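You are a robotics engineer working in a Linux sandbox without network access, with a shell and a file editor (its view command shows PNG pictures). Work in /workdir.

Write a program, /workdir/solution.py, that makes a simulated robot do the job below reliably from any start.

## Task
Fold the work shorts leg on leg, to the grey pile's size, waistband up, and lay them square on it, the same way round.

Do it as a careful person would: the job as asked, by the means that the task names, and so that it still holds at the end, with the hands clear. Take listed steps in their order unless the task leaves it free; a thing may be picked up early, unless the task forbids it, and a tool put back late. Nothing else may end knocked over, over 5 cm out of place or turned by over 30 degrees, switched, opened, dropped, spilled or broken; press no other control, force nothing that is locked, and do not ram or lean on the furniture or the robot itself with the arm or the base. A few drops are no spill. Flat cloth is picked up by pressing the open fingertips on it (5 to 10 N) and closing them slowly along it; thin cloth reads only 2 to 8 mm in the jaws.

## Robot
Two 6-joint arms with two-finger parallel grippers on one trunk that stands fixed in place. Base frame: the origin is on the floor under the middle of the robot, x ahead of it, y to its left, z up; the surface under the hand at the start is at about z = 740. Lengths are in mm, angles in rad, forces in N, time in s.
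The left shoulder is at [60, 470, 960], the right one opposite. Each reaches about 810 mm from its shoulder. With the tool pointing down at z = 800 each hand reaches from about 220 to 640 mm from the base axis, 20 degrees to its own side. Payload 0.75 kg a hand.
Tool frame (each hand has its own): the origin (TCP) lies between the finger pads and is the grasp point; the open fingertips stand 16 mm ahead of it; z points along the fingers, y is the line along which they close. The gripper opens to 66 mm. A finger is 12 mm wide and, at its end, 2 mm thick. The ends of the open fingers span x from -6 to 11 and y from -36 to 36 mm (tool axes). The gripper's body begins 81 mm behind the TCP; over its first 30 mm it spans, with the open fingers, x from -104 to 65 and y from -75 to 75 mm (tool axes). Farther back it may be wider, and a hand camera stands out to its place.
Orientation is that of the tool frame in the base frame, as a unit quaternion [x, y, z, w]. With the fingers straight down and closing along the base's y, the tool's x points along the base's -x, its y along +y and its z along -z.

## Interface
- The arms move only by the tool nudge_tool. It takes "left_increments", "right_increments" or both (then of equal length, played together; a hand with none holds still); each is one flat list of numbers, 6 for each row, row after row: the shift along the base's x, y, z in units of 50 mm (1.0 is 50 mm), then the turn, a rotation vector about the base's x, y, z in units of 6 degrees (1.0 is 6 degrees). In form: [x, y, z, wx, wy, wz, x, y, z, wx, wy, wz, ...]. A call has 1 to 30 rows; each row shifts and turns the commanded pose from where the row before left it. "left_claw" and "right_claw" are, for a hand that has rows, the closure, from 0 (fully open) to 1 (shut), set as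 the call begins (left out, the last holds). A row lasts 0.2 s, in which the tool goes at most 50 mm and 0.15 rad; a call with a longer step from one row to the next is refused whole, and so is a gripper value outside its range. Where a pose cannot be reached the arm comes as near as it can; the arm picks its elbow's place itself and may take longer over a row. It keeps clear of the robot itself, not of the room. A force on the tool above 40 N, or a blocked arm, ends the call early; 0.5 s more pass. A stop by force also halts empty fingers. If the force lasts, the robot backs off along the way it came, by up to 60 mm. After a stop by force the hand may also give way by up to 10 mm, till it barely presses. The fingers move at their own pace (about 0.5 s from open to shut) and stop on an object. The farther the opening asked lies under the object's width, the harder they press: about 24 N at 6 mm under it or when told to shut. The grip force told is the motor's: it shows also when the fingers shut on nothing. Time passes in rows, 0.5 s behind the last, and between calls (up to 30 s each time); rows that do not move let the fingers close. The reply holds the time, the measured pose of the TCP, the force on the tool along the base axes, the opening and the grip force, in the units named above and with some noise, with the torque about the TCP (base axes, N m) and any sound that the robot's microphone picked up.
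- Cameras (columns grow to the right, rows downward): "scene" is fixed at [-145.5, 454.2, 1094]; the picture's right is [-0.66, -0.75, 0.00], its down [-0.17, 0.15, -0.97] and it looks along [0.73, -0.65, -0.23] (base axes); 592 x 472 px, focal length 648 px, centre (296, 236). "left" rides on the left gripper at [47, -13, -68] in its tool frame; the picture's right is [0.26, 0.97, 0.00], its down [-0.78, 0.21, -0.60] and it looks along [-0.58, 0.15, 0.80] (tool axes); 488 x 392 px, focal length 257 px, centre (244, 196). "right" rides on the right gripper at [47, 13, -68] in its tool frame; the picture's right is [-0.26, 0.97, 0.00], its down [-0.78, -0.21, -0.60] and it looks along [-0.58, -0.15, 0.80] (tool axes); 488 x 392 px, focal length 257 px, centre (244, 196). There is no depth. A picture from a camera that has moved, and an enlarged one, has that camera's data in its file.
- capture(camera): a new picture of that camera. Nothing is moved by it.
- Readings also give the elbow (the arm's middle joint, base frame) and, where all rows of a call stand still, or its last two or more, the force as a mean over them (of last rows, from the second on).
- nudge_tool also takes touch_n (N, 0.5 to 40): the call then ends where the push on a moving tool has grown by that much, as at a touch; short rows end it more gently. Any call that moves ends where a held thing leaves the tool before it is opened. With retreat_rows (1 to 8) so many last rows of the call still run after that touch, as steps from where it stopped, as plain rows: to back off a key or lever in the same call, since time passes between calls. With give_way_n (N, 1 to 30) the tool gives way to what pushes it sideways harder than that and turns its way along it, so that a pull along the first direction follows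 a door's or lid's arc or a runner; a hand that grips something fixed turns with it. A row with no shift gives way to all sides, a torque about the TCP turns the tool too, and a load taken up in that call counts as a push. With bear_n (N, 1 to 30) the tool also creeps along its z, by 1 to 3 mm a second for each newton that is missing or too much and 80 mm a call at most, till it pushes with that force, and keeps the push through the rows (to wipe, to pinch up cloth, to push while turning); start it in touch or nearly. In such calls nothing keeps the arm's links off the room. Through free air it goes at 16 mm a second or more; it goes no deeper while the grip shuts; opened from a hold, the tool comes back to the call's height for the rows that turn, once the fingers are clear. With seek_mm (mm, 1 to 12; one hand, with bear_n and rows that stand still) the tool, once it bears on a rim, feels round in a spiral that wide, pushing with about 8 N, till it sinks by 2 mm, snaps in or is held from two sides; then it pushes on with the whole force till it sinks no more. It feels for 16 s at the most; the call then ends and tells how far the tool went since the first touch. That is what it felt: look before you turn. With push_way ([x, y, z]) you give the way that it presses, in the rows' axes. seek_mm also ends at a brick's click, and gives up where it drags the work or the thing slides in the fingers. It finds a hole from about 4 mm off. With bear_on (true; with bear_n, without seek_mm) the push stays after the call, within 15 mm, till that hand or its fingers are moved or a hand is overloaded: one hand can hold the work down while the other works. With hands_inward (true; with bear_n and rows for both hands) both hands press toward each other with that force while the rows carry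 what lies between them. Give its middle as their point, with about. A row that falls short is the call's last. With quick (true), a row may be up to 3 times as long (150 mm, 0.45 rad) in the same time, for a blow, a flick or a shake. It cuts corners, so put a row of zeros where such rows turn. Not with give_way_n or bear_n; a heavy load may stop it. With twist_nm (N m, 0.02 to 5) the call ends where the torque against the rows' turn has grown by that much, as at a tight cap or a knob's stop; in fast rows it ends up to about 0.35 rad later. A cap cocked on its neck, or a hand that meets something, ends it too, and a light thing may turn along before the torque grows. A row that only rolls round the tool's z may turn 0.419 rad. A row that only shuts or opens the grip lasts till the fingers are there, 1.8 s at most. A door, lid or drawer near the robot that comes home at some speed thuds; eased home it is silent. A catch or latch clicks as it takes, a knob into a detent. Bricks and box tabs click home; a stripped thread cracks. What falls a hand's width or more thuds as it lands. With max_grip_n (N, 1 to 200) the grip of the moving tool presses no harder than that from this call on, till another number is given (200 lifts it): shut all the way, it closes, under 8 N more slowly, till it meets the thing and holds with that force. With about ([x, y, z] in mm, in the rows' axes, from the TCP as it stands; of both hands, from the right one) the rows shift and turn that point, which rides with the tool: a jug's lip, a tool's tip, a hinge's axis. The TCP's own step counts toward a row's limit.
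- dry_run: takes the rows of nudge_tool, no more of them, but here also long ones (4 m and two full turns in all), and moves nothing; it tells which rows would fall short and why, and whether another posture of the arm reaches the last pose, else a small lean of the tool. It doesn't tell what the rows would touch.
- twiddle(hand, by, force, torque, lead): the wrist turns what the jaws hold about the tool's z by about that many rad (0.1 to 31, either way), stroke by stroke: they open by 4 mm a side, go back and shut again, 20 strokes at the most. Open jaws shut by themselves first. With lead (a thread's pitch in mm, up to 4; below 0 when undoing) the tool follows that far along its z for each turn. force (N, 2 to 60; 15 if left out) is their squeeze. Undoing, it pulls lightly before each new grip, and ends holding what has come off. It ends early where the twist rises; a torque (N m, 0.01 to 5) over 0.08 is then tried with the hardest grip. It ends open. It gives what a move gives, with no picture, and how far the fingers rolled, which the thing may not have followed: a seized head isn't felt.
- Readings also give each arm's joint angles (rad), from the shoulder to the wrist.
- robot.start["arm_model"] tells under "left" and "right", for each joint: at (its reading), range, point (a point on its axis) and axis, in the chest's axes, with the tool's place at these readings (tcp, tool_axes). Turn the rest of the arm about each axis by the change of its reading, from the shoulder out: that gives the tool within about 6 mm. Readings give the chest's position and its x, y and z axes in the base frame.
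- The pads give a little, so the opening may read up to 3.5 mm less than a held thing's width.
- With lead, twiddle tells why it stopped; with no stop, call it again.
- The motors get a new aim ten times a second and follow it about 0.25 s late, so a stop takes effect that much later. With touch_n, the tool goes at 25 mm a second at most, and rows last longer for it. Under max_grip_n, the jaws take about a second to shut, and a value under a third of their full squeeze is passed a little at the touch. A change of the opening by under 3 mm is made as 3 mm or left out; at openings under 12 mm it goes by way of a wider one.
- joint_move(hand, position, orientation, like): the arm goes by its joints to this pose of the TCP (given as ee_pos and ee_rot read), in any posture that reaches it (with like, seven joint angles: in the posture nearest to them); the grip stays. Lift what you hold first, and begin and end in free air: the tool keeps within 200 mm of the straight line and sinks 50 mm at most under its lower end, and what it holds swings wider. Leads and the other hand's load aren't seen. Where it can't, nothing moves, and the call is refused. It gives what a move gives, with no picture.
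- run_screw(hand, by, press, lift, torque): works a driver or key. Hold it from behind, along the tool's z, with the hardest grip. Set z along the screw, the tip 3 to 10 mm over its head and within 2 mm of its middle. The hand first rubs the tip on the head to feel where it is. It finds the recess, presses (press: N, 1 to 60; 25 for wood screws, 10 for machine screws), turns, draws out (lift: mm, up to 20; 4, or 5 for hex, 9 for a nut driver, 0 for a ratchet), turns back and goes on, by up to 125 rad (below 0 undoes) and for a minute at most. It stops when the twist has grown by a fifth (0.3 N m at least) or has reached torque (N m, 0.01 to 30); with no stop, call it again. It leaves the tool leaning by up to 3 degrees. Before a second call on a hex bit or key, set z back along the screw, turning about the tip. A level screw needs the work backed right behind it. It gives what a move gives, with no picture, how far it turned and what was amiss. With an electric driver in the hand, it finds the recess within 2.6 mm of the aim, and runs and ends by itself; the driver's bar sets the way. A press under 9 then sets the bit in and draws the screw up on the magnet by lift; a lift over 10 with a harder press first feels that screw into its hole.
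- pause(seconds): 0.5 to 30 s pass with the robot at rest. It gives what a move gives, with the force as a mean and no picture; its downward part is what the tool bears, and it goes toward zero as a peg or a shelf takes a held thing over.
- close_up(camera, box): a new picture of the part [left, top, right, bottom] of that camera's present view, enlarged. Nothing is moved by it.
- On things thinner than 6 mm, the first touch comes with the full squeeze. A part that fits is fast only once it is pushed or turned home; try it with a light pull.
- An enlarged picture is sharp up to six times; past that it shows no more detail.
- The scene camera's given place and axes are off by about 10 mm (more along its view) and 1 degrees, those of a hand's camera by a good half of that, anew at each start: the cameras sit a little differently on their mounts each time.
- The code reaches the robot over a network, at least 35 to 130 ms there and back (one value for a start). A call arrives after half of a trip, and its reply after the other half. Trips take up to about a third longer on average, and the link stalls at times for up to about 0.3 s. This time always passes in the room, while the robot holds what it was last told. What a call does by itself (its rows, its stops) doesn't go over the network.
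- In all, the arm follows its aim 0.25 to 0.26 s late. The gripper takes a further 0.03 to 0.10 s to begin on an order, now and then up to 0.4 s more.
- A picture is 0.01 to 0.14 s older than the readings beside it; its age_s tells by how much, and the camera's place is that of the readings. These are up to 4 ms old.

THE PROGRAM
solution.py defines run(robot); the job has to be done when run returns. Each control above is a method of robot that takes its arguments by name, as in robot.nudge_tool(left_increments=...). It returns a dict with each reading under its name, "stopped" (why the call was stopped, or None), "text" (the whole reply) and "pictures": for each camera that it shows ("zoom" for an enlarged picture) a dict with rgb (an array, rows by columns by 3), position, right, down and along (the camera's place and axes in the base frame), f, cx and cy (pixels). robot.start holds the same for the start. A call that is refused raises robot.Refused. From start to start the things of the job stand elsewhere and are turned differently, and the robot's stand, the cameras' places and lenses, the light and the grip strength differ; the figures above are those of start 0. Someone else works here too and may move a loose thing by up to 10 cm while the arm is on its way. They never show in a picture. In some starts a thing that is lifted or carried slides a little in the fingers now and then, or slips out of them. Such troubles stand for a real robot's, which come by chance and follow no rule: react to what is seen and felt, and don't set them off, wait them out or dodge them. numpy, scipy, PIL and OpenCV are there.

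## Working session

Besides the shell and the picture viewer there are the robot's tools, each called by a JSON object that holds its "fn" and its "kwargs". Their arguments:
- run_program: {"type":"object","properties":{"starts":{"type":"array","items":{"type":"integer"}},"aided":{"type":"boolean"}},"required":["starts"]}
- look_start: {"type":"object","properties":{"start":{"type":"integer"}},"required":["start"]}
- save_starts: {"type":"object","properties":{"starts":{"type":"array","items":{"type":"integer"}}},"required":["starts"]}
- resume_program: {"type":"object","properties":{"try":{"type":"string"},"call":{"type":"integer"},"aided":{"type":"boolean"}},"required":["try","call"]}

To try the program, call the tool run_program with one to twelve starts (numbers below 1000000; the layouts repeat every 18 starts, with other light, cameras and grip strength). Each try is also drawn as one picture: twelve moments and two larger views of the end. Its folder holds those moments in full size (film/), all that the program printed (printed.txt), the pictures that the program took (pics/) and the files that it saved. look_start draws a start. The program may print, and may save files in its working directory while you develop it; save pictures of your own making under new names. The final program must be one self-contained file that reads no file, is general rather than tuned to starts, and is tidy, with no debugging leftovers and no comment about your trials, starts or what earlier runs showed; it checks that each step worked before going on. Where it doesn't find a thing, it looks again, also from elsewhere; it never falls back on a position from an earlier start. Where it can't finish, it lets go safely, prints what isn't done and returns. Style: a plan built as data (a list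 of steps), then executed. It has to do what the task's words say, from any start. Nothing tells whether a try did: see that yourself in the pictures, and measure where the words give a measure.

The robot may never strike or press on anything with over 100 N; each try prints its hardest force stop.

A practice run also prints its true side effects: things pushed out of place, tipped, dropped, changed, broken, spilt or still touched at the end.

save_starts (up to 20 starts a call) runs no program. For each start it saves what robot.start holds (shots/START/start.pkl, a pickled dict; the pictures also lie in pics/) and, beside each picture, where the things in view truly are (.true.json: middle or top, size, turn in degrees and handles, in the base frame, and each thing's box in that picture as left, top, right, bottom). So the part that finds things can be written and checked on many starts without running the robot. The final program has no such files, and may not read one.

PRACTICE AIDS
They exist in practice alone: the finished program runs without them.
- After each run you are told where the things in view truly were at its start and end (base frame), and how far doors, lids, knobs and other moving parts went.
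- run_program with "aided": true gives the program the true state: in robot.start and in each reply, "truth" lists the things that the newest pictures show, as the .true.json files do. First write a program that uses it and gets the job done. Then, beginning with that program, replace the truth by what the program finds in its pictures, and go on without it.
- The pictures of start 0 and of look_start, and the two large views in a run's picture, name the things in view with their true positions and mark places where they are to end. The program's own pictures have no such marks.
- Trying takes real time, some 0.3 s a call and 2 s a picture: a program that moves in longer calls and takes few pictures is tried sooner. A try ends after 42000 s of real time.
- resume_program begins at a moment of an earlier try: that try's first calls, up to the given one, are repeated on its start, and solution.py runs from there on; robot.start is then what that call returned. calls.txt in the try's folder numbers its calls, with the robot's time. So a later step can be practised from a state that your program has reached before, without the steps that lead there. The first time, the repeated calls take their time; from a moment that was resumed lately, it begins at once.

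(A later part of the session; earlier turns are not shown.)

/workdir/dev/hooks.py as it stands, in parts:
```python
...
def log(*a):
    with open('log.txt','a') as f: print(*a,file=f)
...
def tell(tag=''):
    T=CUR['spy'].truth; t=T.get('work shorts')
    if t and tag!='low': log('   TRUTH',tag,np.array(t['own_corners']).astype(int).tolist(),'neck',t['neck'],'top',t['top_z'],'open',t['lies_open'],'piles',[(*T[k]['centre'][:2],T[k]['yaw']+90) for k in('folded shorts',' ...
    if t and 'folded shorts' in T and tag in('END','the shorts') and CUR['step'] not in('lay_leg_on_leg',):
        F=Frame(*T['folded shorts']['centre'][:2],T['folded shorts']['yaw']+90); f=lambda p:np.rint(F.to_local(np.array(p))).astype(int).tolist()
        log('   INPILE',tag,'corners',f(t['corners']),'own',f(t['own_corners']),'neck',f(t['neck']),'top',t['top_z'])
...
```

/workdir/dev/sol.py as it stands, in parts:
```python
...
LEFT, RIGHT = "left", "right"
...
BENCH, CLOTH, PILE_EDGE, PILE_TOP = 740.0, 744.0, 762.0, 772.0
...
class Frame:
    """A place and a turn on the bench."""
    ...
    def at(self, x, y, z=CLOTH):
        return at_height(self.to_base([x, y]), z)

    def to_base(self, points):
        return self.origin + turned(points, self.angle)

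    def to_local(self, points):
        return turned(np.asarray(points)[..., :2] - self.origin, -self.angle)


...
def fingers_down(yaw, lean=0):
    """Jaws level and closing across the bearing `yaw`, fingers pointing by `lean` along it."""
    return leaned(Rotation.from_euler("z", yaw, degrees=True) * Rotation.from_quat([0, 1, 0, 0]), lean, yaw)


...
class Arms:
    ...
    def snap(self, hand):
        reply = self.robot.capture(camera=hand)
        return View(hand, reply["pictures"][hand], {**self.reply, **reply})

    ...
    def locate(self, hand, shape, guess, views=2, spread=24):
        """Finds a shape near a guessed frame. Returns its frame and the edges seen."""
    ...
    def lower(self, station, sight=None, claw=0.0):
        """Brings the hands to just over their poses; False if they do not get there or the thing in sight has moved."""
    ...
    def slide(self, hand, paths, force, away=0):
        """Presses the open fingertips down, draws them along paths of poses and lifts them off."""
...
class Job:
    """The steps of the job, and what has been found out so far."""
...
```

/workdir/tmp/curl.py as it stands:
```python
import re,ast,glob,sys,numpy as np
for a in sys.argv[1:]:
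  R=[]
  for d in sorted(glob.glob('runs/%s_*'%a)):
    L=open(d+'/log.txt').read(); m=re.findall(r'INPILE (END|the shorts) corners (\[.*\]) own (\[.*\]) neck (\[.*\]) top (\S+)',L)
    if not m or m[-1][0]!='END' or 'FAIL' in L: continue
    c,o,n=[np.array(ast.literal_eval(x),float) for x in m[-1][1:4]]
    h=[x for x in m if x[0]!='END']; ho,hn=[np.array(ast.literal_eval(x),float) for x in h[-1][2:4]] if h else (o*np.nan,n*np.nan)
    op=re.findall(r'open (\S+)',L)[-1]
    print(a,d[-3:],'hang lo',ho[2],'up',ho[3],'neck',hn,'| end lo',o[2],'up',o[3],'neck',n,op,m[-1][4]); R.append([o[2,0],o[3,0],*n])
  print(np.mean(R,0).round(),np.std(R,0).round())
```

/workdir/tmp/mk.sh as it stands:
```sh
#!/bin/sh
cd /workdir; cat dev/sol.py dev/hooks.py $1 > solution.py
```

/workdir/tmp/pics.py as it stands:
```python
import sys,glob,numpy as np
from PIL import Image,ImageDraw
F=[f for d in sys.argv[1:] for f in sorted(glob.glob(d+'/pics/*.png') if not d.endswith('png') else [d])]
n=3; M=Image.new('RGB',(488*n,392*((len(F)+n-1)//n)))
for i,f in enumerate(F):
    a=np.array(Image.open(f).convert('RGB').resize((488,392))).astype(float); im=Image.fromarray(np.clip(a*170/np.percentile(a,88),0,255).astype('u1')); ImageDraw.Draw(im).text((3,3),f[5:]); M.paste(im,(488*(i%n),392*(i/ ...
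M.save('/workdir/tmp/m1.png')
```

{"fn": "run_program", "kwargs": {"starts": [379,380,384,385,395,1282,1286,1287,1289,1290,1292,1294], "aided": true}}

```text
start 379: the program ran to its end; ended at 328 s after 212 calls; force stops 0; side effects: none; picture: runs/111_start379/film.png
truly, at the start (base frame, mm): work shorts middle [423.0, 0.0, 743.0], its own corners (two of the hem, then the upper outer ends) [[185.0, -317.0, 746.0], [185.0, 317.0, 746.0], [665.0, 198.0, 747.0], [664.0, -195.0, 750.0]], the middle of its top edge [665.0, 0.0, 743.0], 100% lying open; folded shorts middle [393.0, 475.0, 764.0], turned -87.0 degrees; folded shorts middle [387.0, 480.0, 748.0], turned -90.0 degrees; scrap tray middle [280.0, -420.0, 756.0], turned -90.0 degrees
truly, at the end (base frame, mm): work shorts middle [378.0, 490.0, 782.0], its own corners (two of the hem, then the upper outer ends) [[500.0, 343.0, 779.0], [520.0, 383.0, 782.0], [530.0, 483.0, 774.0], [528.0, 456.0, 782.0]], the middle of its top edge [481.0, 641.0, 802.0], 31% lying open; folded shorts middle [393.0, 464.0, 764.0], turned -76.0 degrees; scrap tray middle [280.0, -420.0, 756.0], turned -90.0 degrees; worn gear middle [305.0, -560.0, 782.0], turned -90.0 degrees; ratchet cover middle [305.0, -573.0, 780.0], turned -90.0 degrees; worn pawl middle [305.0, -592.0, 778.0], turned -90.0 degrees; new gear middle [500.0, -530.0, 765.0], turned -70.0 degrees; new pawl middle [469.0, -619.0, 761.0], turned -55.0 degrees

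start 380: the program ran to its end; ended at 329 s after 212 calls; force stops 0; side effects: none; picture: runs/111_start380/film.png
truly, at the start (base frame, mm): work shorts middle [423.0, 0.0, 743.0], its own corners (two of the hem, then the upper outer ends) [[185.0, -317.0, 746.0], [185.0, 317.0, 746.0], [665.0, 198.0, 747.0], [664.0, -195.0, 750.0]], the middle of its top edge [665.0, 0.0, 743.0], 100% lying open; folded shorts middle [434.0, 474.0, 764.0], turned -89.0 degrees; folded shorts middle [427.0, 479.0, 748.0], turned -92.0 degrees; scrap tray middle [280.0, -420.0, 756.0], turned -90.0 degrees
truly, at the end (base frame, mm): work shorts middle [440.0, 499.0, 782.0], its own corners (two of the hem, then the upper outer ends) [[538.0, 346.0, 778.0], [568.0, 386.0, 783.0], [603.0, 495.0, 770.0], [606.0, 475.0, 785.0]], the middle of its top edge [551.0, 661.0, 795.0], 32% lying open; scrap tray middle [280.0, -420.0, 756.0], turned -90.0 degrees; folded shorts middle [461.0, 478.0, 764.0], turned -74.0 degrees; worn gear middle [305.0, -560.0, 782.0], turned -90.0 degrees; ratchet cover middle [305.0, -573.0, 780.0], turned -90.0 degrees; folded shorts middle [457.0, 475.0, 748.0], turned -74.0 degrees; worn pawl middle [305.0, -592.0, 778.0], turned -90.0 degrees; new gear middle [500.0, -530.0, 765.0], turned -70.0 degrees

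start 384: the program ran to its end; ended at 418 s after 264 calls; force stops 1, the hardest at 40 N; side effects: none; picture: runs/111_start384/film.png
truly, at the start (base frame, mm): work shorts middle [423.0, 100.0, 743.0], its own corners (two of the hem, then the upper outer ends) [[185.0, -217.0, 746.0], [185.0, 417.0, 746.0], [665.0, 298.0, 747.0], [664.0, -95.0, 750.0]], the middle of its top edge [665.0, 100.0, 743.0], 100% lying open; scrap tray middle [280.0, -320.0, 756.0], turned -90.0 degrees
truly, at the end (base frame, mm): work shorts middle [348.0, 623.0, 782.0], its own corners (two of the hem, then the upper outer ends) [[380.0, 449.0, 769.0], [454.0, 495.0, 785.0], [507.0, 571.0, 775.0], [511.0, 573.0, 794.0]], the middle of its top edge [498.0, 768.0, 780.0], 32% lying open; ratchet cover middle [305.0, -473.0, 780.0], turned -90.0 degrees; worn gear middle [305.0, -460.0, 782.0], turned -90.0 degrees; worn pawl middle [305.0, -492.0, 778.0], turned -90.0 degrees; scrap tray middle [280.0, -320.0, 756.0], turned -90.0 degrees; folded shorts middle [375.0, 606.0, 764.0], turned -83.0 degrees; folded shorts middle [368.0, 604.0, 748.0], turned -82.0 degrees; new gear middle [500.0, -430.0, 765.0], turned -70.0 degrees; new pawl middle [469.0, -519.0, 761.0], turned -55.0 degrees; leaflet middle [716.0, -537.0, 873.0], turned -91.0 degrees
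Not done: the shorts lie on the pile, but not square within its edges.

start 385: the program ran to its end; ended at 346 s after 223 calls; force stops 0; side effects: shorts pile was pushed out of place; picture: runs/111_start385/film.png
truly, at the start (base frame, mm): work shorts middle [473.0, -50.0, 743.0], its own corners (two of the hem, then the upper outer ends) [[235.0, -367.0, 746.0], [235.0, 267.0, 746.0], [715.0, 148.0, 747.0], [714.0, -245.0, 750.0]], the middle of its top edge [715.0, -50.0, 743.0], 100% lying open; scrap tray middle [330.0, -470.0, 756.0], turned -90.0 degrees; folded shorts middle [415.0, 436.0, 764.0], turned -84.0 degrees; folded shorts middle [408.0, 441.0, 748.0], turned -86.0 degrees
truly, at the end (base frame, mm): work shorts middle [451.0, 504.0, 782.0], its own corners (two of the hem, then the upper outer ends) [[551.0, 350.0, 774.0], [576.0, 373.0, 780.0], [599.0, 456.0, 773.0], [603.0, 467.0, 793.0]], the middle of its top edge [573.0, 653.0, 776.0], 31% lying open; scrap tray middle [330.0, -470.0, 756.0], turned -90.0 degrees; folded shorts middle [462.0, 478.0, 764.0], turned -82.0 degrees; folded shorts middle [456.0, 476.0, 748.0], turned -82.0 degrees; worn gear middle [355.0, -610.0, 782.0], turned -90.0 degrees; ratchet cover middle [355.0, -623.0, 780.0], turned -90.0 degrees; worn pawl middle [355.0, -642.0, 778.0], turned -90.0 degrees; new gear middle [550.0, -580.0, 765.0], turned -70.0 degrees
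FAIL put the pile back the pile is not back in its place

start 395: the program ran to its end; ended at 329 s after 212 calls; force stops 0; side effects: none; picture: runs/111_start395/film.png
truly, at the start (base frame, mm): work shorts middle [473.0, 50.0, 743.0], its own corners (two of the hem, then the upper outer ends) [[235.0, -267.0, 746.0], [235.0, 367.0, 746.0], [715.0, 248.0, 747.0], [714.0, -145.0, 750.0]], the middle of its top edge [715.0, 50.0, 743.0], 100% lying open; scrap tray middle [330.0, -370.0, 756.0], turned -90.0 degrees; folded shorts middle [422.0, 536.0, 764.0], turned -89.0 degrees; folded shorts middle [416.0, 541.0, 748.0], turned -91.0 degrees
truly, at the end (base frame, mm): work shorts middle [413.0, 559.0, 782.0], its own corners (two of the hem, then the upper outer ends) [[525.0, 396.0, 779.0], [543.0, 434.0, 786.0], [568.0, 554.0, 776.0], [569.0, 553.0, 792.0]], the middle of its top edge [504.0, 736.0, 781.0], 31% lying open; worn gear middle [355.0, -510.0, 782.0], turned -90.0 degrees; ratchet cover middle [355.0, -523.0, 780.0], turned -90.0 degrees; scrap tray middle [330.0, -370.0, 756.0], turned -90.0 degrees; worn pawl middle [355.0, -542.0, 778.0], turned -90.0 degrees; folded shorts middle [433.0, 531.0, 764.0], turned -75.0 degrees; folded shorts middle [428.0, 527.0, 748.0], turned -75.0 degrees; new gear middle [550.0, -480.0, 765.0], turned -70.0 degrees; new pawl middle [519.0, -569.0, 761.0], turned -55.0 degrees

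start 1282: the program ran to its end; ended at 355 s after 218 calls; force stops 0; side effects: none; picture: runs/111_start1282/film.png
truly, at the start (base frame, mm): work shorts middle [473.0, 50.0, 743.0], its own corners (two of the hem, then the upper outer ends) [[235.0, -267.0, 746.0], [235.0, 367.0, 746.0], [715.0, 248.0, 747.0], [714.0, -145.0, 750.0]], the middle of its top edge [715.0, 50.0, 743.0], 100% lying open; scrap tray middle [330.0, -370.0, 756.0], turned -90.0 degrees
truly, at the end (base frame, mm): work shorts middle [481.0, 556.0, 782.0], its own corners (two of the hem, then the upper outer ends) [[582.0, 386.0, 782.0], [609.0, 445.0, 780.0], [634.0, 538.0, 773.0], [640.0, 533.0, 791.0]], the middle of its top edge [590.0, 721.0, 788.0], 32% lying open; worn gear middle [355.0, -510.0, 782.0], turned -90.0 degrees; ratchet cover middle [355.0, -523.0, 780.0], turned -90.0 degrees; scrap tray middle [330.0, -370.0, 756.0], turned -90.0 degrees; worn pawl middle [355.0, -542.0, 778.0], turned -90.0 degrees; folded shorts middle [502.0, 531.0, 764.0], turned -79.0 degrees; folded shorts middle [496.0, 529.0, 748.0], turned -79.0 degrees; new gear middle [550.0, -480.0, 765.0], turned -70.0 degrees; new pawl middle [519.0, -569.0, 761.0], turned -55.0 degrees

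start 1286: the program ran to its end; ended at 342 s after 213 calls; force stops 0; side effects: shorts pile was pushed out of place; picture: runs/111_start1286/film.png
truly, at the start (base frame, mm): work shorts middle [423.0, 0.0, 743.0], its own corners (two of the hem, then the upper outer ends) [[185.0, -317.0, 746.0], [185.0, 317.0, 746.0], [665.0, 198.0, 747.0], [664.0, -195.0, 750.0]], the middle of its top edge [665.0, 0.0, 743.0], 100% lying open; scrap tray middle [280.0, -420.0, 756.0], turned -90.0 degrees
truly, at the end (base frame, mm): work shorts middle [389.0, 515.0, 782.0], its own corners (two of the hem, then the upper outer ends) [[519.0, 381.0, 775.0], [520.0, 406.0, 794.0], [531.0, 498.0, 773.0], [535.0, 468.0, 781.0]], the middle of its top edge [500.0, 649.0, 808.0], 30% lying open; folded shorts middle [403.0, 486.0, 764.0], turned -78.0 degrees; scrap tray middle [280.0, -420.0, 756.0], turned -90.0 degrees; folded shorts middle [398.0, 482.0, 748.0], turned -79.0 degrees; worn gear middle [305.0, -560.0, 782.0], turned -90.0 degrees; ratchet cover middle [305.0, -573.0, 780.0], turned -90.0 degrees; worn pawl middle [305.0, -592.0, 778.0], turned -90.0 degrees; new gear middle [500.0, -530.0, 765.0], turned -70.0 degrees
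Not done: the shorts lie on the pile, but not square within its edges.
FAIL put the pile back the pile is not back in its place

start 1287: the program ran to its end; ended at 340 s after 218 calls; force stops 0; side effects: none; picture: runs/111_start1287/film.png
truly, at the start (base frame, mm): work shorts middle [473.0, -50.0, 743.0], its own corners (two of the hem, then the upper outer ends) [[235.0, -367.0, 746.0], [235.0, 267.0, 746.0], [715.0, 148.0, 747.0], [714.0, -245.0, 750.0]], the middle of its top edge [715.0, -50.0, 743.0], 100% lying open; scrap tray middle [330.0, -470.0, 756.0], turned -90.0 degrees
truly, at the end (base frame, mm): work shorts middle [364.0, 468.0, 782.0], its own corners (two of the hem, then the upper outer ends) [[467.0, 318.0, 775.0], [495.0, 351.0, 786.0], [522.0, 450.0, 773.0], [519.0, 431.0, 785.0]], the middle of its top edge [481.0, 618.0, 799.0], 31% lying open; folded shorts middle [383.0, 445.0, 764.0], turned -74.0 degrees; folded shorts middle [377.0, 440.0, 748.0], turned -76.0 degrees; scrap tray middle [330.0, -470.0, 756.0], turned -90.0 degrees; worn gear middle [355.0, -610.0, 782.0], turned -90.0 degrees; ratchet cover middle [355.0, -623.0, 780.0], turned -90.0 degrees; worn pawl middle [355.0, -642.0, 778.0], turned -90.0 degrees; new gear middle [550.0, -580.0, 765.0], turned -70.0 degrees

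start 1289: the program ran to its end; ended at 330 s after 216 calls; force stops 0; side effects: none; picture: runs/111_start1289/film.png
truly, at the start (base frame, mm): work shorts middle [423.0, 0.0, 743.0], its own corners (two of the hem, then the upper outer ends) [[185.0, -317.0, 746.0], [185.0, 317.0, 746.0], [665.0, 198.0, 747.0], [664.0, -195.0, 750.0]], the middle of its top edge [665.0, 0.0, 743.0], 100% lying open; scrap tray middle [280.0, -420.0, 756.0], turned -90.0 degrees
truly, at the end (base frame, mm): work shorts middle [344.0, 536.0, 782.0], its own corners (two of the hem, then the upper outer ends) [[464.0, 394.0, 773.0], [483.0, 423.0, 778.0], [495.0, 507.0, 773.0], [499.0, 513.0, 795.0]], the middle of its top edge [449.0, 699.0, 778.0], 30% lying open; folded shorts middle [359.0, 512.0, 764.0], turned -77.0 degrees; scrap tray middle [280.0, -420.0, 756.0], turned -90.0 degrees; folded shorts middle [356.0, 511.0, 748.0], turned -77.0 degrees; worn gear middle [305.0, -560.0, 782.0], turned -90.0 degrees; ratchet cover middle [305.0, -573.0, 780.0], turned -90.0 degrees; worn pawl middle [305.0, -592.0, 778.0], turned -90.0 degrees; new gear middle [500.0, -530.0, 765.0], turned -70.0 degrees; new pawl middle [469.0, -619.0, 761.0], turned -55.0 degrees

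start 1290: the program ran to its end; ended at 343 s after 212 calls; force stops 0; side effects: none; picture: runs/111_start1290/film.png
truly, at the start (base frame, mm): work shorts middle [423.0, -50.0, 743.0], its own corners (two of the hem, then the upper outer ends) [[185.0, -367.0, 746.0], [185.0, 267.0, 746.0], [665.0, 148.0, 747.0], [664.0, -245.0, 750.0]], the middle of its top edge [665.0, -50.0, 743.0], 100% lying open; scrap tray middle [280.0, -470.0, 756.0], turned -90.0 degrees; folded shorts middle [374.0, 437.0, 764.0], turned -93.0 degrees; folded shorts middle [368.0, 443.0, 748.0], turned -96.0 degrees; new gear middle [500.0, -580.0, 765.0], turned -70.0 degrees
truly, at the end (base frame, mm): work shorts middle [343.0, 455.0, 782.0], its own corners (two of the hem, then the upper outer ends) [[423.0, 293.0, 773.0], [474.0, 328.0, 779.0], [492.0, 414.0, 773.0], [499.0, 436.0, 797.0]], the middle of its top edge [463.0, 610.0, 775.0], 31% lying open; folded shorts middle [365.0, 437.0, 764.0], turned -78.0 degrees; folded shorts middle [360.0, 434.0, 748.0], turned -79.0 degrees; scrap tray middle [280.0, -470.0, 756.0], turned -90.0 degrees; worn gear middle [305.0, -610.0, 782.0], turned -90.0 degrees; ratchet cover middle [305.0, -623.0, 780.0], turned -90.0 degrees; worn pawl middle [305.0, -642.0, 778.0], turned -90.0 degrees; new gear middle [500.0, -580.0, 765.0], turned -70.0 degrees

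start 1292: the program ran to its end; ended at 325 s after 213 calls; force stops 0; side effects: none; picture: runs/111_start1292/film.png
truly, at the start (base frame, mm): work shorts middle [473.0, -50.0, 743.0], its own corners (two of the hem, then the upper outer ends) [[235.0, -367.0, 746.0], [235.0, 267.0, 746.0], [715.0, 148.0, 747.0], [714.0, -245.0, 750.0]], the middle of its top edge [715.0, -50.0, 743.0], 100% lying open; scrap tray middle [330.0, -470.0, 756.0], turned -90.0 degrees; folded shorts middle [398.0, 431.0, 764.0], turned -85.0 degrees; folded shorts middle [392.0, 436.0, 748.0], turned -88.0 degrees
truly, at the end (base frame, mm): work shorts middle [399.0, 456.0, 782.0], its own corners (two of the hem, then the upper outer ends) [[501.0, 294.0, 773.0], [536.0, 338.0, 779.0], [560.0, 459.0, 768.0], [551.0, 444.0, 794.0]], the middle of its top edge [492.0, 629.0, 792.0], 33% lying open; folded shorts middle [416.0, 430.0, 764.0], turned -73.0 degrees; scrap tray middle [330.0, -470.0, 756.0], turned -90.0 degrees; folded shorts middle [410.0, 427.0, 748.0], turned -73.0 degrees; worn gear middle [355.0, -610.0, 782.0], turned -90.0 degrees; ratchet cover middle [355.0, -623.0, 780.0], turned -90.0 degrees; worn pawl middle [355.0, -642.0, 778.0], turned -90.0 degrees; new gear middle [550.0, -580.0, 765.0], turned -70.0 degrees

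start 1294: the program ran to its end; ended at 350 s after 213 calls; force stops 0; side effects: none; picture: runs/111_start1294/film.png
truly, at the start (base frame, mm): work shorts middle [473.0, -50.0, 743.0], its own corners (two of the hem, then the upper outer ends) [[235.0, -367.0, 746.0], [235.0, 267.0, 746.0], [715.0, 148.0, 747.0], [714.0, -245.0, 750.0]], the middle of its top edge [715.0, -50.0, 743.0], 100% lying open; folded shorts middle [422.0, 450.0, 764.0], turned -87.0 degrees; scrap tray middle [330.0, -470.0, 756.0], turned -90.0 degrees; folded shorts middle [416.0, 455.0, 748.0], turned -90.0 degrees
truly, at the end (base frame, mm): work shorts middle [407.0, 496.0, 782.0], its own corners (two of the hem, then the upper outer ends) [[539.0, 361.0, 780.0], [557.0, 405.0, 785.0], [564.0, 487.0, 776.0], [563.0, 494.0, 792.0]], the middle of its top edge [489.0, 671.0, 775.0], 31% lying open; folded shorts middle [430.0, 465.0, 764.0], turned -70.0 degrees; scrap tray middle [330.0, -470.0, 756.0], turned -90.0 degrees; folded shorts middle [425.0, 461.0, 748.0], turned -71.0 degrees; worn gear middle [355.0, -610.0, 782.0], turned -90.0 degrees; ratchet cover middle [355.0, -623.0, 780.0], turned -90.0 degrees; worn pawl middle [355.0, -642.0, 778.0], turned -90.0 degrees; new gear middle [550.0, -580.0, 765.0], turned -70.0 degrees
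```

```bash
cd /workdir && cp dev/sol.py solution.py; python3 tmp/ctr.py 111 | head -14; python3 tmp/curl.py 111 | sed 's/\. */ /g; s/  */ /g' | cut -c5-; for s in 385 1286; do echo == $s; grep "BERTH\|LOCATED grey" runs/111_start$s/log.txt | cut -c1-120; sed -n '/STEP 12/,$p' runs/111_start$s/log.txt | grep -v "settled\|lowered\|INPILE" | sed 's/TRUTH.*piles/TRUTH piles/; s/ w=6.*//' | cut -c1-150; done
```

```text
282 (-121 -139) (-138  150) (  51 -158) (  89 -105) ( 123  170) ( 136  -24) 806.0
287 (-144 -107) (-123  163) (  46 -145) (  82 -121) ( 142  139) ( 135  -34) 805.0
289 (-126 -120) (-134  156) (  76 -139) ( 101 -115) ( 130  162) ( 137  -31) 804.0
290 (-143 -123) (-124  152) (  27 -153) (  84 -129) ( 132  149) ( 131  -29) 806.0
292 (-130 -125) (-121  161) (  42 -155) (  88 -123) ( 131  168) ( 146  -14) 802.0
294 (-130 -108) (-137  166) (  67 -135) (  99 -100) ( 126  173) ( 135  -18) 806.0
379 (-135 -115) (-131  149) (  75 -143) ( 104 -109) ( 128  150) ( 138  -15) 804.0
380 (-134 -129) (-125  155) (  38 -148) (  77 -118) ( 137  151) ( 141  -23) 808.0
384 (-155 -134) (-134  151) ( -14 -156) (  65 -120) ( 142  146) ( 131  -49) 819.0
395 (-117 -129) (-132  159) (  54 -154) (  81 -122) ( 122  180) ( 137  -14) 806.0
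    foldR foldL hem0 hem1 neck waist
mu  (-134 -123) (-130  156) (  46 -149) (  87 -116) ( 131  159) ( 137  -25)
sd  (  11   10) (   6    6) (  25    7) (  11    9) (   7   13) (   4   11)
(np.float64(0.97455), 0, np.float64(-3.5), np.float64(1.0))
282 hang lo [169 -55 ] up [211 -69 ] neck [213 125 ] | end lo [131 -18 ] up [136 -24 ] neck [123 170 ] 0 32 806 0
287 hang lo [167 -67 ] up [204 -94 ] neck [218 97 ] | end lo [135 -34 ] up [127 -51 ] neck [142 139 ] 0 31 805 0
289 hang lo [162 -69 ] up [209 -74 ] neck [191 117 ] | end lo [131 -35 ] up [137 -31 ] neck [130 162 ] 0 3 804 0
290 hang lo [150 -73 ] up [212 -66 ] neck [181 120 ] | end lo [119 -49 ] up [131 -29 ] neck [132 149 ] 0 31 806 0
292 hang lo [154 -55 ] up [203 -79 ] neck [209 114 ] | end lo [146 -14 ] up [133 -26 ] neck [131 168 ] 0 33 802 0
294 hang lo [168 -70 ] up [204 -72 ] neck [192 119 ] | end lo [133 -25 ] up [135 -18 ] neck [126 173 ] 0 31 806 0
379 hang lo [176 -53 ] up [210 -80 ] neck [216 115 ] | end lo [138 -15 ] up [129 -40 ] neck [128 150 ] 0 31 804 0
380 hang lo [161 -49 ] up [208 -78 ] neck [207 117 ] | end lo [141 -23 ] up [139 -43 ] neck [137 151 ] 0 32 808 0
384 hang lo [170 -70 ] up [211 -81 ] neck [197 114 ] | end lo [127 -51 ] up [131 -49 ] neck [142 146 ] 0 32 819 0
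395 hang lo [173 -60 ] up [204 -69 ] neck [202 125 ] | end lo [136 -13 ] up [137 -14 ] neck [122 180 ] 0 31 806 0
 134 131 159 ] [ 7 4 7 13 ]
== 385
   LOCATED grey (424,436,5.2) guess (456,436,0.0)
   BERTH (424,436,5.2) (413,173,-8.0)
   LOCATED grey (423,438,4.4) guess (424,436,5.2)
   LOCATED grey (424,302,-0.9) guess (425,305,-1.7)
   LOCATED grey (406,171,-9.6) guess (413,173,-9.0)
STEP 12 inspect_stack after call 191
#192 t=296 j  l [ 400.1  170.1 1024.4] F=[ 0.  0. -2.]
   fit green 557 (412,170,-9.6) 0.73
#194 t=298 j  l [364.9 210.6 987.8] F=[-5.  2. -1.]
   fit green 1491 (414,173,-8.6) 0.98
   LOCATED green (414,173,-8.6) guess (406,171,-9.6)
   TRUTH piles [(397.0, 170.0, -8.0), (395.0, 178.0, -9.0)]
   SEAT (-8,-3,-1.0) extent [[-224.0, -284.0], [141.0, 198.0]] overhang 104.0
STEP 13 return_pile after call 195
#196 t=300 j  l [363.4  -6.  838. ] F=[-4.  6. -0.]
#197 t=302 n left_claw=0.0 l [367.3 -12.2 789.3] F=[-1.  3.  1.]
#198 t=303 n  l [366.2  -8.6 751.1] F=[-2.  6.  1.]
#199 t=305 n bear_n=2 l [366.2  -8.9 740.8] F=[-3.  4.  6.]
#200 t=310 n bear_n=2 l [431.1 109.9 743.3] F=[  3. -13.   4.]
#201 t=312 n bear_n=2 l [464.5 153.2 743.8] F=[ 1. -2.  2.]
#202 t=314 n bear_n=2 l [463.8 152.6 743.8] F=[ 7. -2.  6.]
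#203 t=315 n bear_n=2 l [456.9 146.7 743.6] F=[6. 2. 5.]
#204 t=317 n bear_n=2 l [452.2 143.  743.3] F=[1. 8. 5.]
#205 t=318 n  l [429.  109.8 838.3] F=[ 0. -0. -2.]
   PUSH (406,171,-21.6) (438,301,-6.4) [42. 40. 38. 37. 37.]
#206 t=321 j  l [ 267.9  261.  1051.5] F=[ 1. -2.  2.]
   fit green 699 (456,319,7.3) 0.98
   LOCATED green (456,319,7.3) guess (438,301,-6.4)
   TRUTH piles [(439.0, 313.0, 8.0), (434.0, 312.0, 7.0)]
#208 t=324 j  l [422.9 137.1 839.4] F=[-4.  4. -0.]
#209 t=325 n left_claw=0.0 l [428.2 131.  790.6] F=[0. 0. 1.]
#210 t=326 n  l [424.7 131.4 752.8] F=[ 2. -1.  1.]
#211 t=329 n bear_n=2 l [424.5 131.7 743.4] F=[0. 0. 7.]
#212 t=334 n bear_n=2 l [435.4 265.5 743.7] F=[ 3. -4.  5.]
#213 t=335 n bear_n=2 l [435.5 265.4 743.6] F=[ 1. -7.  2.]
#214 t=336 n bear_n=2 l [435.7 265.7 743.8] F=[-2. -8.  4.]
#215 t=337 n bear_n=2 l [435.8 265.7 743.8] F=[ -1. -13.   4.]
#216 t=338 n bear_n=2 l [452.5 302.5 744.5] F=[ 2. -2.  1.]
#217 t=340 n  l [458.1 316.6 844.2] F=[-1.  0. -1.]
   PUSH (448,315,-5.7) (460,434,-5.6) [ 3.  3.  2.  1.  0. -1. -2. -2. -3.]
#218 t=342 j  l [ 453.4  429.8 1027.2] F=[ 2.  0. -2.]
   fit green 460 (479,485,8.1) 0.65
   LOCATED green (479,485,8.1) guess (460,434,-5.6)
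   TRUTH piles [(462.0, 478.0, 8.0), (456.0, 476.0, 8.0)]
FAIL the pile is not back in its place
#220 t=344 n left_claw=0 l [ 453.1  429.2 1028.4] F=[ 0. -0. -2.]
#221 t=345 j  l [329.9 469.9 996. ] F=[3. 0. 2.]
#222 t=346 j  r [ 328.6 -400.1  995.4] F=[ 1. -0.  0.]
   TRUTH piles [(462.0, 478.0, 8.0), (456.0, 476.0, 8.0)]
HOME (423,438,4.4) (471,481,7.2)
== 1286
   LOCATED grey (343,490,2.8) guess (402,487,0.0)
   BERTH (343,490,2.8) (389,134,8.0)
   LOCATED grey (343,492,2.6) guess (343,490,2.8)
   LOCATED grey (369,311,10.8) guess (361,313,8.9)
   LOCATED grey (390,137,5.2) guess (392,138,5.0)
STEP 12 inspect_stack after call 187
#188 t=299 j  l [ 345.2  309.2 1000.7] F=[ 5.  0. -1.]
   fit green 462 (402,165,8.7) 0.59
#190 t=301 j  l [ 275.2  269.5 1054. ] F=[ 2. -0.  2.]
   fit green 906 (402,161,8.6) 0.71
   LOCATED green (402,161,8.6) guess (390,137,5.2)
   TRUTH piles [(384.0, 134.0, 5.0), (379.0, 142.0, 4.0)]
   SEAT (-15,-21,-3.5) extent [[-130.0, -124.0], [140.0, 159.0]] overhang 1.0
STEP 13 return_pile after call 191
#192 t=304 j  l [385.9 -44.1 837.6] F=[-4.  6. -0.]
#193 t=305 n left_claw=0.0 l [392.1 -48.9 790.6] F=[ 1. -1.  1.]
#194 t=306 n  l [386.1 -43.  747.4] F=[-3.  6.  0.]
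#195 t=307 n  l [390.2 -48.9 751.8] F=[-3.  5.  1.]
#196 t=309 n bear_n=2 l [390.4 -49.4 742.9] F=[-2.  6.  8.]
#197 t=315 n bear_n=2 l [413.  132.7 744. ] F=[  5. -13.   3.]
#198 t=317 n bear_n=2 l [422.  148.6 743.9] F=[  1. -10.   4.]
#199 t=319 n  l [432.4 153.8 841.5] F=[-0.  1. -2.]
   PUSH (390,137,-6.8) (386,312,6.5) [43. 35. 26. 17.  9.]
#200 t=321 j  l [ 377.5  311.5 1035.7] F=[4. 0. 1.]
   fit green 445 (387,323,16.3) 0.58
   LOCATED green (387,323,16.3) guess (386,312,6.5)
   TRUTH piles [(390.0, 315.0, 20.0), (386.0, 310.0, 19.0)]
#202 t=322 j  l [373.7 115.9 840.3] F=[-3.  4.  0.]
#203 t=324 n left_claw=0.0 l [380.1 112.2 790.2] F=[ 1. -1.  2.]
#204 t=325 n  l [379.9 114.4 752.1] F=[-1. -0.  0.]
#205 t=327 n bear_n=2 l [380.3 114.2 744.4] F=[ 0. -0.  8.]
#206 t=334 n bear_n=2 l [373.7 320.6 743.2] F=[ 3. -5.  5.]
#207 t=335 n  l [372.8 308.6 848.7] F=[ 0.  1. -2.]
   PUSH (378,298,0.8) (368,488,2.6) [ 18.  14.  10.   7.   3.  -1.  -4.  -8. -11.]
#208 t=338 j  l [ 278.8  543.9 1044.2] F=[3. 2. 0.]
   fit green 491 (420,501,10.6) 0.63
   LOCATED green (420,501,10.6) guess (368,488,2.6)
   TRUTH piles [(403.0, 486.0, 12.0), (398.0, 482.0, 11.0)]
FAIL the pile is not back in its place
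#210 t=339 n left_claw=0 l [ 278.6  543.5 1044.5] F=[ 2.  2. -1.]
#211 t=341 j  l [329.6 469.4 994.7] F=[ 3. -0.  2.]
#212 t=342 j  r [ 328.5 -400.4  995.5] F=[-0.  1.  0.]
   TRUTH piles [(403.0, 486.0, 12.0), (398.0, 482.0, 11.0)]
HOME (343,492,2.6) (409,477,7.2)
```

```bash
cd /workdir && cat > tmp/ret.py <<'EOF'
import re,ast,glob,sys,numpy as np
E=[];M=[]
for d in sorted(sum([glob.glob('runs/%s_*'%a) for a in sys.argv[1:]],[])):
    L=open(d+'/log.txt').read()
    if 'return_pile after' not in L: continue
    tr=lambda s:[np.array(ast.literal_eval(x)[0]) for x in re.findall(r'TRUTH.*piles (\[\(.*\])',s)]
    a,b=L.split('return_pile after'); home=tr(a[a.index('LOCATED grey'):])[0]; h,e=[np.array(ast.literal_eval(x)) for x in re.findall(r'HOME (\S+) (\S+)',b)[0]]
    end=tr(b)[-1]; out=[]
    for part in b.split('PUSH')[:-1]:
        p=[np.array(x.split(),float) for x in re.findall(r'bear_n=2 l \[(.*?)\]',part)]
        out.append([int(np.linalg.norm((q-r)[:2])) for q,r in zip(p[1:],p[:-1])])
    last=np.array(ast.literal_eval(re.findall(r'PUSH \S+ (\S+)',b)[-1]))+[0,0,12]
    print(d[5:8],d[-3:],'home',home.astype(int),'off',(end-home).astype(int),int(np.hypot(*(end-home)[:2])),'est-err',((e-h)-(end-home)).round().astype(int),'aim',(last-h).round().astype(int),out)
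    E.append((e-h)-(end-home)); M.append((end-home)-(last-h))
print('est',np.mean(E,0).round(1),np.std(E,0).round(1),'miss',np.mean(M,0).round(1),np.std(M,0).round(1))
EOF
python3 tmp/ret.py 097 109 111 | sed 's/  */ /g'
```

```text
097 017 home [382 453 2] off [ 8 -2 14] 8 est-err [ 4 3 -1] aim [ 5 -4 16] [[171, 13], [161, 11]]
097 018 home [370 494 -4] off [ 1 5 15] 5 est-err [1 0 0] aim [-3 -4 16] [[184, 39, 0, 0, 19], [187, 20]]
097 022 home [398 431 4] off [32 10 12] 33 est-err [-2 -3 0] aim [25 -4 12] [[136, 65, 2, 27], [120, 12]]
097 023 home [427 501 6] off [10 6 12] 11 est-err [-6 9 0] aim [-3 -4 14] [[195, 0, 0, 39, 1], [139, 25, 0, 0]]
097 024 home [422 450 3] off [17 10 15] 19 est-err [ 2 -4 3] aim [17 -4 16] [[146, 64, 23, 1], [127, 26, 0, 0, 6]]
097 025 home [422 536 1] off [ 4 -4 12] 5 est-err [2 4 0] aim [-3 -4 14] [[196, 28], [183, 10]]
097 030 home [501 531 0] off [6 8 9] 10 est-err [-2 -1 0] aim [-3 -4 8] [[181, 50, 12, 4], [168, 26, 5]]
097 033 home [415 436 6] off [11 3 7] 11 est-err [ 2 -1 2] aim [ 5 -4 8] [[137, 55, 2, 0, 23], [127, 29, 0, 2]]
097 043 home [422 536 1] off [12 -7 15] 13 est-err [-6 0 -2] aim [-3 -4 16] [[194, 36, 1, 0, 0], [203]]
097 218 home [374 437 -3] off [ 4 2 14] 4 est-err [1 2 1] aim [-3 -4 16] [[159, 43, 0, 28, 12], [158, 14]]
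097 236 home [374 437 -3] off [ 7 4 14] 8 est-err [-3 -4 0] aim [-3 -4 16] [[155, 48, 0, 0, 43], [164, 13]]
097 254 home [374 437 -3] off [ 3 -2 14] 3 est-err [-3 -1 1] aim [ 1 -4 16] [[154, 27], [167, 9]]
109 262 home [434 474 1] off [12 8 14] 14 est-err [2 2 3] aim [ 5 -4 16] [[151, 42, 21, 2, 25], [128, 32, 0, 1, 1]]
109 263 home [353 539 -4] off [ 0 5 11] 5 est-err [2 0 0] aim [ 1 -4 14] [[217, 11, 27, 0, 15], [187, 34, 21]]
109 265 home [403 530 3] off [-2 -3 7] 3 est-err [-2 -2 2] aim [-3 -4 8] [[210, 0, 24, 0, 2], [208]]
109 267 home [415 436 6] off [16 -5 5] 16 est-err [-2 -2 -1] aim [17 -4 6] [[137, 49, 1, 3, 5], [143]]
109 268 home [341 487 3] off [31 -1 12] 31 est-err [3 2 2] aim [33 -4 14] [[180, 40, 3, 0, 12], [176, 6]]
109 270 home [370 494 -4] off [-3 4 13] 5 est-err [1 0 3] aim [-3 -4 16] [[189, 44, 0, 6, 20], [195, 18]]
109 272 home [374 437 -3] off [ 4 2 15] 4 est-err [ 2 -2 0] aim [ 1 -4 16] [[178], [177, 5]]
109 273 home [336 491 2] off [22 -9 12] 23 est-err [-2 2 1] aim [21 -4 14] [[182, 22], [196]]
109 274 home [398 431 4] off [ 7 1 10] 7 est-err [-2 -5 1] aim [ 9 -4 12] [[141, 60, 0, 31], [129, 11]]
109 275 home [427 501 6] off [ 3 -6 14] 6 est-err [-3 -3 4] aim [ 1 -4 16] [[184, 36, 2, 0, 0], [174, 12]]
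109 276 home [422 450 3] off [14 9 16] 16 est-err [ 2 -5 0] aim [ 9 -4 16] [[163, 17], [144, 33, 0, 10]]
109 279 home [393 475 3] off [ 0 -10 14] 10 est-err [-2 2 1] aim [-3 -4 16] [[162, 39, 0, 2, 1], [169]]
111 282 home [501 531 0] off [ 1 0 11] 1 est-err [ 2 -1 -1] aim [-3 -4 12] [[180, 48, 0, 19], [169, 22]]
111 286 home [341 487 3] off [62 -1 9] 62 est-err [ 4 -14 -4] aim [25 -4 12] [[183, 18], [206]]
111 287 home [382 453 2] off [ 1 -8 14] 8 est-err [1 4 0] aim [ 1 -4 16] [[167, 6, 22, 6, 0], [154]]
111 289 home [357 505 0] off [ 2 7 13] 7 est-err [4 1 1] aim [ 5 -4 14] [[197, 0, 12], [192, 24, 2, 0]]
111 290 home [374 437 -3] off [-9 0 15] 9 est-err [0 0 1] aim [-3 -4 16] [[159, 11, 40, 0, 41], [164]]
111 292 home [398 431 5] off [18 -1 12] 18 est-err [-2 -2 2] aim [17 -4 14] [[139, 54, 0, 18], [139]]
111 294 home [422 450 3] off [ 8 15 17] 17 est-err [4 0 0] aim [ 5 -4 16] [[151, 29], [148, 1, 25, 4, 1]]
111 379 home [393 475 3] off [ 0 -11 11] 11 est-err [1 2 2] aim [-3 -4 14] [[167, 54, 0, 10, 4], [170]]
111 380 home [434 474 1] off [27 4 15] 27 est-err [-7 -2 1] aim [13 -4 16] [[153, 42, 2, 0, 9], [144, 24]]
111 384 home [335 610 2] off [40 -4 5] 40 est-err [ -4 -12 3] aim [33 -4 8] [[233, 17, 23], [140], [133]]
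111 385 home [415 436 6] off [47 42 2] 63 est-err [1 1 1] aim [37 -4 2] [[135, 54, 0, 9, 5], [134, 0, 0, 0, 40]]
111 395 home [422 536 1] off [11 -5 14] 12 est-err [ 2 -9 -5] aim [ 1 -4 16] [[208, 5], [207]]
est [-0.1 -1.1 0.6] [2.9 4.3 1.8] miss [ 5. 5.8 -1.5] [7.3 9.2 1. ]
```

```bash
cd /workdir && cat tmp/res.sh; sed -n 45,110p dev/hooks.py | cut -c1-260; cat tmp/last.sh
```

```text
#!/bin/sh
# res.sh RUNDIR STEP [extra python]: build a solution that resumes at that step
cd /workdir; echo "RESUME='$(base64 -w0 runs/$1/state$2.pkl)'" > tmp/var.py; echo "$3" >> tmp/var.py; tmp/mk.sh tmp/var.py; grep "STEP $2 " runs/$1/log.txt
    if CUR['step']=='lay_on_pile': s.arms.snap(LEFT)
    if CUR['step']=='lay_leg_on_leg': probe(s,'hang')
def probe(job,tag):
    A=job.arms; A.snap(LEFT); t=CUR['spy'].truth.get('work shorts'); l,r=A.tip(LEFT),A.tip(RIGHT); a=bearing(l-r)
    f=lambda p,o:[int(x) for x in (*turned((np.array(p)-o)[:2],-a),p[2]-o[2])]
    if t: log('   PROBE %-8s'%tag,'waist',*[f(p,l) for p in t['own_corners'][2:]],'neck',f(t['neck'],l),'hem',*[f(p,r) for p in t['own_corners'][:2]],'span',int(np.linalg.norm(l-r)),'w',A.width(LEFT),A.width(RIGHT))
def halved(r,s):
    t=CUR['spy'].truth.get('work shorts')
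    if t: log('   HALVED',s.shorts,np.rint(s.shorts.to_local(np.array(t['own_corners']))).astype(int).tolist(),'neck',s.shorts.to_local(t['neck']).round(),'top',t['top_z'])
spy_on(Job,'lay_leg_on_leg',halved); spy_on(Job,'make_room',halved)
spy_on(Job,'check_hold',held)
spy_on(Job,'parking_place',lambda r,s:log('   PLACE',r,round(level_distance(r.at(215,-243),SHOULDER[RIGHT]))))
spy_on(Job,'pinch_fold_line',lambda r,s:log('   GRIPS',s.grips,s.skews))
spy_on(Arms,'lower',lambda r,s,st,*a,**k:log('   lowered',r))
spy_on(Arms,'unpinch',lambda r,s,*a:log('   UNPINCH'))
spy_on(Arms,'pick_up',lambda r,s,*a:log('   PICKED',[s.width(h) for h in a[0]]))
_ep=edge_place
def edge_place(*a):
    r=_ep(*a); log('   EDGE',a[2:],r); return r
_ed=Arms.edges
def _edges(s,h,sh): CUR['edges']=_ed(s,h,sh); return CUR['edges']
Arms.edges=_edges
def seen(r,s,h,sh,f):
    p,n=CUR['edges']; c=np.linalg.norm(p-s.tip(h)[:2],axis=1)<250
    log('   SIGHT',CUR['step'],r,c.sum(),*([round(sh.match(f,p[c],n[c],g)[1].mean(),2) for g in (22,12)] if c.any() else []))
spy_on(Arms,'still_there',seen)
_lo=Arms.locate
def _locate(s,*a,**k): CUR['loc']=_lo(s,*a,**k); return CUR['loc']
Arms.locate=_locate
spy_on(Job,'inspect_stack',lambda r,s:log('   SEAT',s.seat,'extent',np.percentile(s.pile.to_local(CUR['loc'][1][0]),[1,99],axis=0).round().tolist(),'overhang',np.percentile((abs(s.pile.to_local(CUR['loc'][1][0]))-PILE_HALF_SIZE).max(1),97).round()))
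spy_on(Job,'lay_on_pile',lambda r,s:(s.arms.robot.capture(camera='scene'),tell('END')))
spy_on(Job,'push',lambda r,s,fr,of:log('   PUSH',fr[0],fr[-1],of.round()))
spy_on(Job,'survey',lambda r,s:log('   CAL',s.shorts,s.arms.errors,s.arms.tints))
spy_on(Job,'find_pile',lambda r,s:log('   BERTH',s.pile,s.berth))
def run(robot):
    spy=Spy(robot); job=Job(spy); CUR.update(spy=spy,job=job); first=0
    p=robot.start['left_ee_pos']; k=min(LAYOUT,key=lambda i:abs(np.array(LAYOUT[i])-p[:2]).sum()+abs(ZS.get(i,p[2])-p[2]))
    if RESUME:
        import base64; first,k,st,(job.arms.errors,job.arms.tints)=pickle.loads(base64.b64decode(RESUME))
        job.__dict__.update({a:Frame(*b[1:]) if isinstance(b,tuple) and b[0]=='F' else b for a,b in st.items()})
        if first>11: job.top=FOLDED_SHORTS
        job.skews=job.skews or {}; job.grips=job.grips or {}
    globals().update(VARIANTS.get(k,{})); log('START',k,VARIANTS.get(k))
    for i,(name,step) in list(enumerate(PLAN))[first:]:
        CUR['step']=step.__name__; log('STEP',i,step.__name__,'after call',spy.n)
        pickle.dump((i,k,{a:('F',*b.origin,b.angle) if isinstance(b,Frame) else b for a,b in job.__dict__.items() if a not in('arms','top')},(job.arms.errors,job.arms.tints)),open('state%d.pkl'%i,'wb'))
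        try: getattr(job,step.__name__)()
        except (Unfinished,robot.Refused) as e: log('FAIL',e); print('FAIL',name,e); break
        except Exception: log('CRASH',traceback.format_exc()); print('CRASH',name); break
        if step.__name__==STOP:
            if STOP=='lay_on_pile':
                A=job.arms; A.robot.capture(camera='scene')
                for pts in ([(139,-160),(-139,-160),(0,-190),(60,-160),(139,0),(-139,0)],[(139,160),(-139,160),(0,190),(139,0),(-139,0),(139,-40)]): A.aim(LEFT,job.pile.to_base(pts)); A.snap(LEFT)
                tell('END')
            return
    CUR['step']='withdraw'; job.withdraw(); spy.capture(camera='scene'); tell('END'); log('HOME',job.home,job.pile)
cd /workdir; cp dev/sol.py solution.py; date; for d in $(ls -d runs/* | tail -$1); do echo $d; grep -E 'INPILE|TILT|SHORT|stopped|CRASH|Error' $d/log.txt | cut -c1-190 | uniq; done; python3 tmp/pics.py $(for d in $(ls -d runs/* | tail -$1); do ls $d/pics/*.png | tail -3; done)
```

```bash
cd /workdir && cat > tmp/e_front.py <<'EOF'
def return_pile(self):
    arms=self.arms
    def look():
        seen=arms.locate(LEFT,self.top,self.pile,views=2)[0]
        self.pile=Frame(*seen.to_base(self.seat.origin),seen.angle+self.seat.angle); log('PILE',self.pile); tell('END')
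    self.pile=Frame(*GUESS); look()
    pile=self.pile; way=-pile.to_local(self.home.origin)[0]
    rotation=fingers_down(pile.angle)
    start,end=(pile.at(x,15,BENCH) for x in (172,137-way))
    if arms.lower({LEFT:(start,rotation)}):
        arms.snap(LEFT)
        arms.slide(LEFT,[[(end,rotation)]],2,30*pile.ahead)
    look()
Job.return_pile=return_pile
EOF
tmp/res.sh 111_start1286 13 "$(cat tmp/e_front.py)
GUESS=(409,477,7)"
```

```text
STEP 13 return_pile after call 191
```

{"fn": "resume_program", "kwargs": {"try": "111_start1286", "call": 209, "aided": true}}

```text
start 1286: the program ran to its end; ended at 364 s after 19 calls; force stops 0; side effects: shorts is still touched; picture: runs/112_start1286/film.png
truly, at the start (base frame, mm): work shorts middle [423.0, 0.0, 743.0], its own corners (two of the hem, then the upper outer ends) [[185.0, -317.0, 746.0], [185.0, 317.0, 746.0], [665.0, 198.0, 747.0], [664.0, -195.0, 750.0]], the middle of its top edge [665.0, 0.0, 743.0], 100% lying open; scrap tray middle [280.0, -420.0, 756.0], turned -90.0 degrees
truly, at the end (base frame, mm): work shorts middle [316.0, 505.0, 782.0], its own corners (two of the hem, then the upper outer ends) [[445.0, 370.0, 775.0], [446.0, 395.0, 794.0], [457.0, 487.0, 773.0], [461.0, 457.0, 781.0]], the middle of its top edge [427.0, 638.0, 808.0], 30% lying open; folded shorts middle [330.0, 476.0, 764.0], turned -79.0 degrees; folded shorts middle [334.0, 472.0, 748.0], turned -79.0 degrees; scrap tray middle [280.0, -420.0, 756.0], turned -90.0 degrees; worn gear middle [305.0, -560.0, 782.0], turned -90.0 degrees; ratchet cover middle [305.0, -573.0, 780.0], turned -90.0 degrees; worn pawl middle [305.0, -592.0, 778.0], turned -90.0 degrees; new gear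 middle [500.0, -530.0, 765.0], turned -70.0 degrees
```

```bash
cd /workdir && sh tmp/last.sh 1; grep -v "settled\|lowered\|INPILE" $(ls -d runs/* | tail -1)/log.txt | sed 's/TRUTH.*open/TRUTH open/; s/ w=6.*//' | cut -c1-150; python3 tmp/pics.py $(ls $(ls -d runs/* | tail -1)/pics/*.png | tail -6)
```

```text
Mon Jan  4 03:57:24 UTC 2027
runs/112_start1286
   INPILE END corners [[-123, -119], [92, -127], [129, 143], [-129, 154]] own [[92, -127], [98, -103], [128, -15], [125, -45]] neck [129, 139] top 808.0
   INPILE END corners [[-123, -121], [93, -126], [127, 144], [-128, 152]] own [[93, -126], [98, -102], [127, -13], [125, -44]] neck [126, 141] top 808.0
START 16 None
STEP 13 return_pile after call 0
#1 t=339 j  l [ 316.3  536.4 1047.5] F=[-0. -0.  0.]
   fit green 517 (398,498,6.3) 0.59
#3 t=341 j  l [376.5 505.1 988.7] F=[-4. -0. -1.]
   fit green 998 (419,506,13.9) 0.81
   LOCATED green (419,506,13.9) guess (409,477,7.0)
   TRUTH open 0.3 piles [(403.0, 486.0, 12.0), (398.0, 482.0, 11.0)]
PILE (409,482,10.4)
   TRUTH open 0.3 piles [(403.0, 486.0, 12.0), (398.0, 482.0, 11.0)]
#5 t=343 j  l [568.6 527.7 839.7] F=[-4. -1.  0.]
#6 t=344 n left_claw=0.0 l [578.1 529.9 790.3] F=[2. 0. 2.]
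#7 t=345 n  l [575.9 525.8 751.8] F=[-1. -0.  2.]
#9 t=347 n bear_n=2 l [576.  525.8 740.5] F=[-0.  0.  4.]
#10 t=351 n bear_n=2 l [482.  511.5 740.5] F=[7. 1. 3.]
#11 t=353 n  l [506.2 515.1 839.6] F=[ 1. -0. -2.]
#12 t=355 j  l [ 266.3  373.7 1052.4] F=[ 1. -1.  2.]
   fit green 479 (324,486,9.7) 0.62
#14 t=360 j  l [ 318.9  499.5 1037.2] F=[-1.  1. -2.]
   fit green 960 (324,484,7.8) 0.74
   LOCATED green (324,484,7.8) guess (409,482,10.4)
   TRUTH open 0.3 piles [(330.0, 476.0, 11.0), (334.0, 472.0, 11.0)]
PILE (311,461,4.4)
   TRUTH open 0.3 piles [(330.0, 476.0, 11.0), (334.0, 472.0, 11.0)]
#16 t=361 n left_claw=0 l [ 319.   499.5 1037.5] F=[-2.  0. -0.]
#17 t=364 j  l [326.3 470.3 994.8] F=[-2.  0. -1.]
#18 t=364 j  r [ 328.6 -400.6  996. ] F=[ 1. -1. -0.]
   TRUTH open 0.3 piles [(330.0, 476.0, 11.0), (334.0, 472.0, 11.0)]
HOME (343,492,2.6) (311,461,4.4)
```

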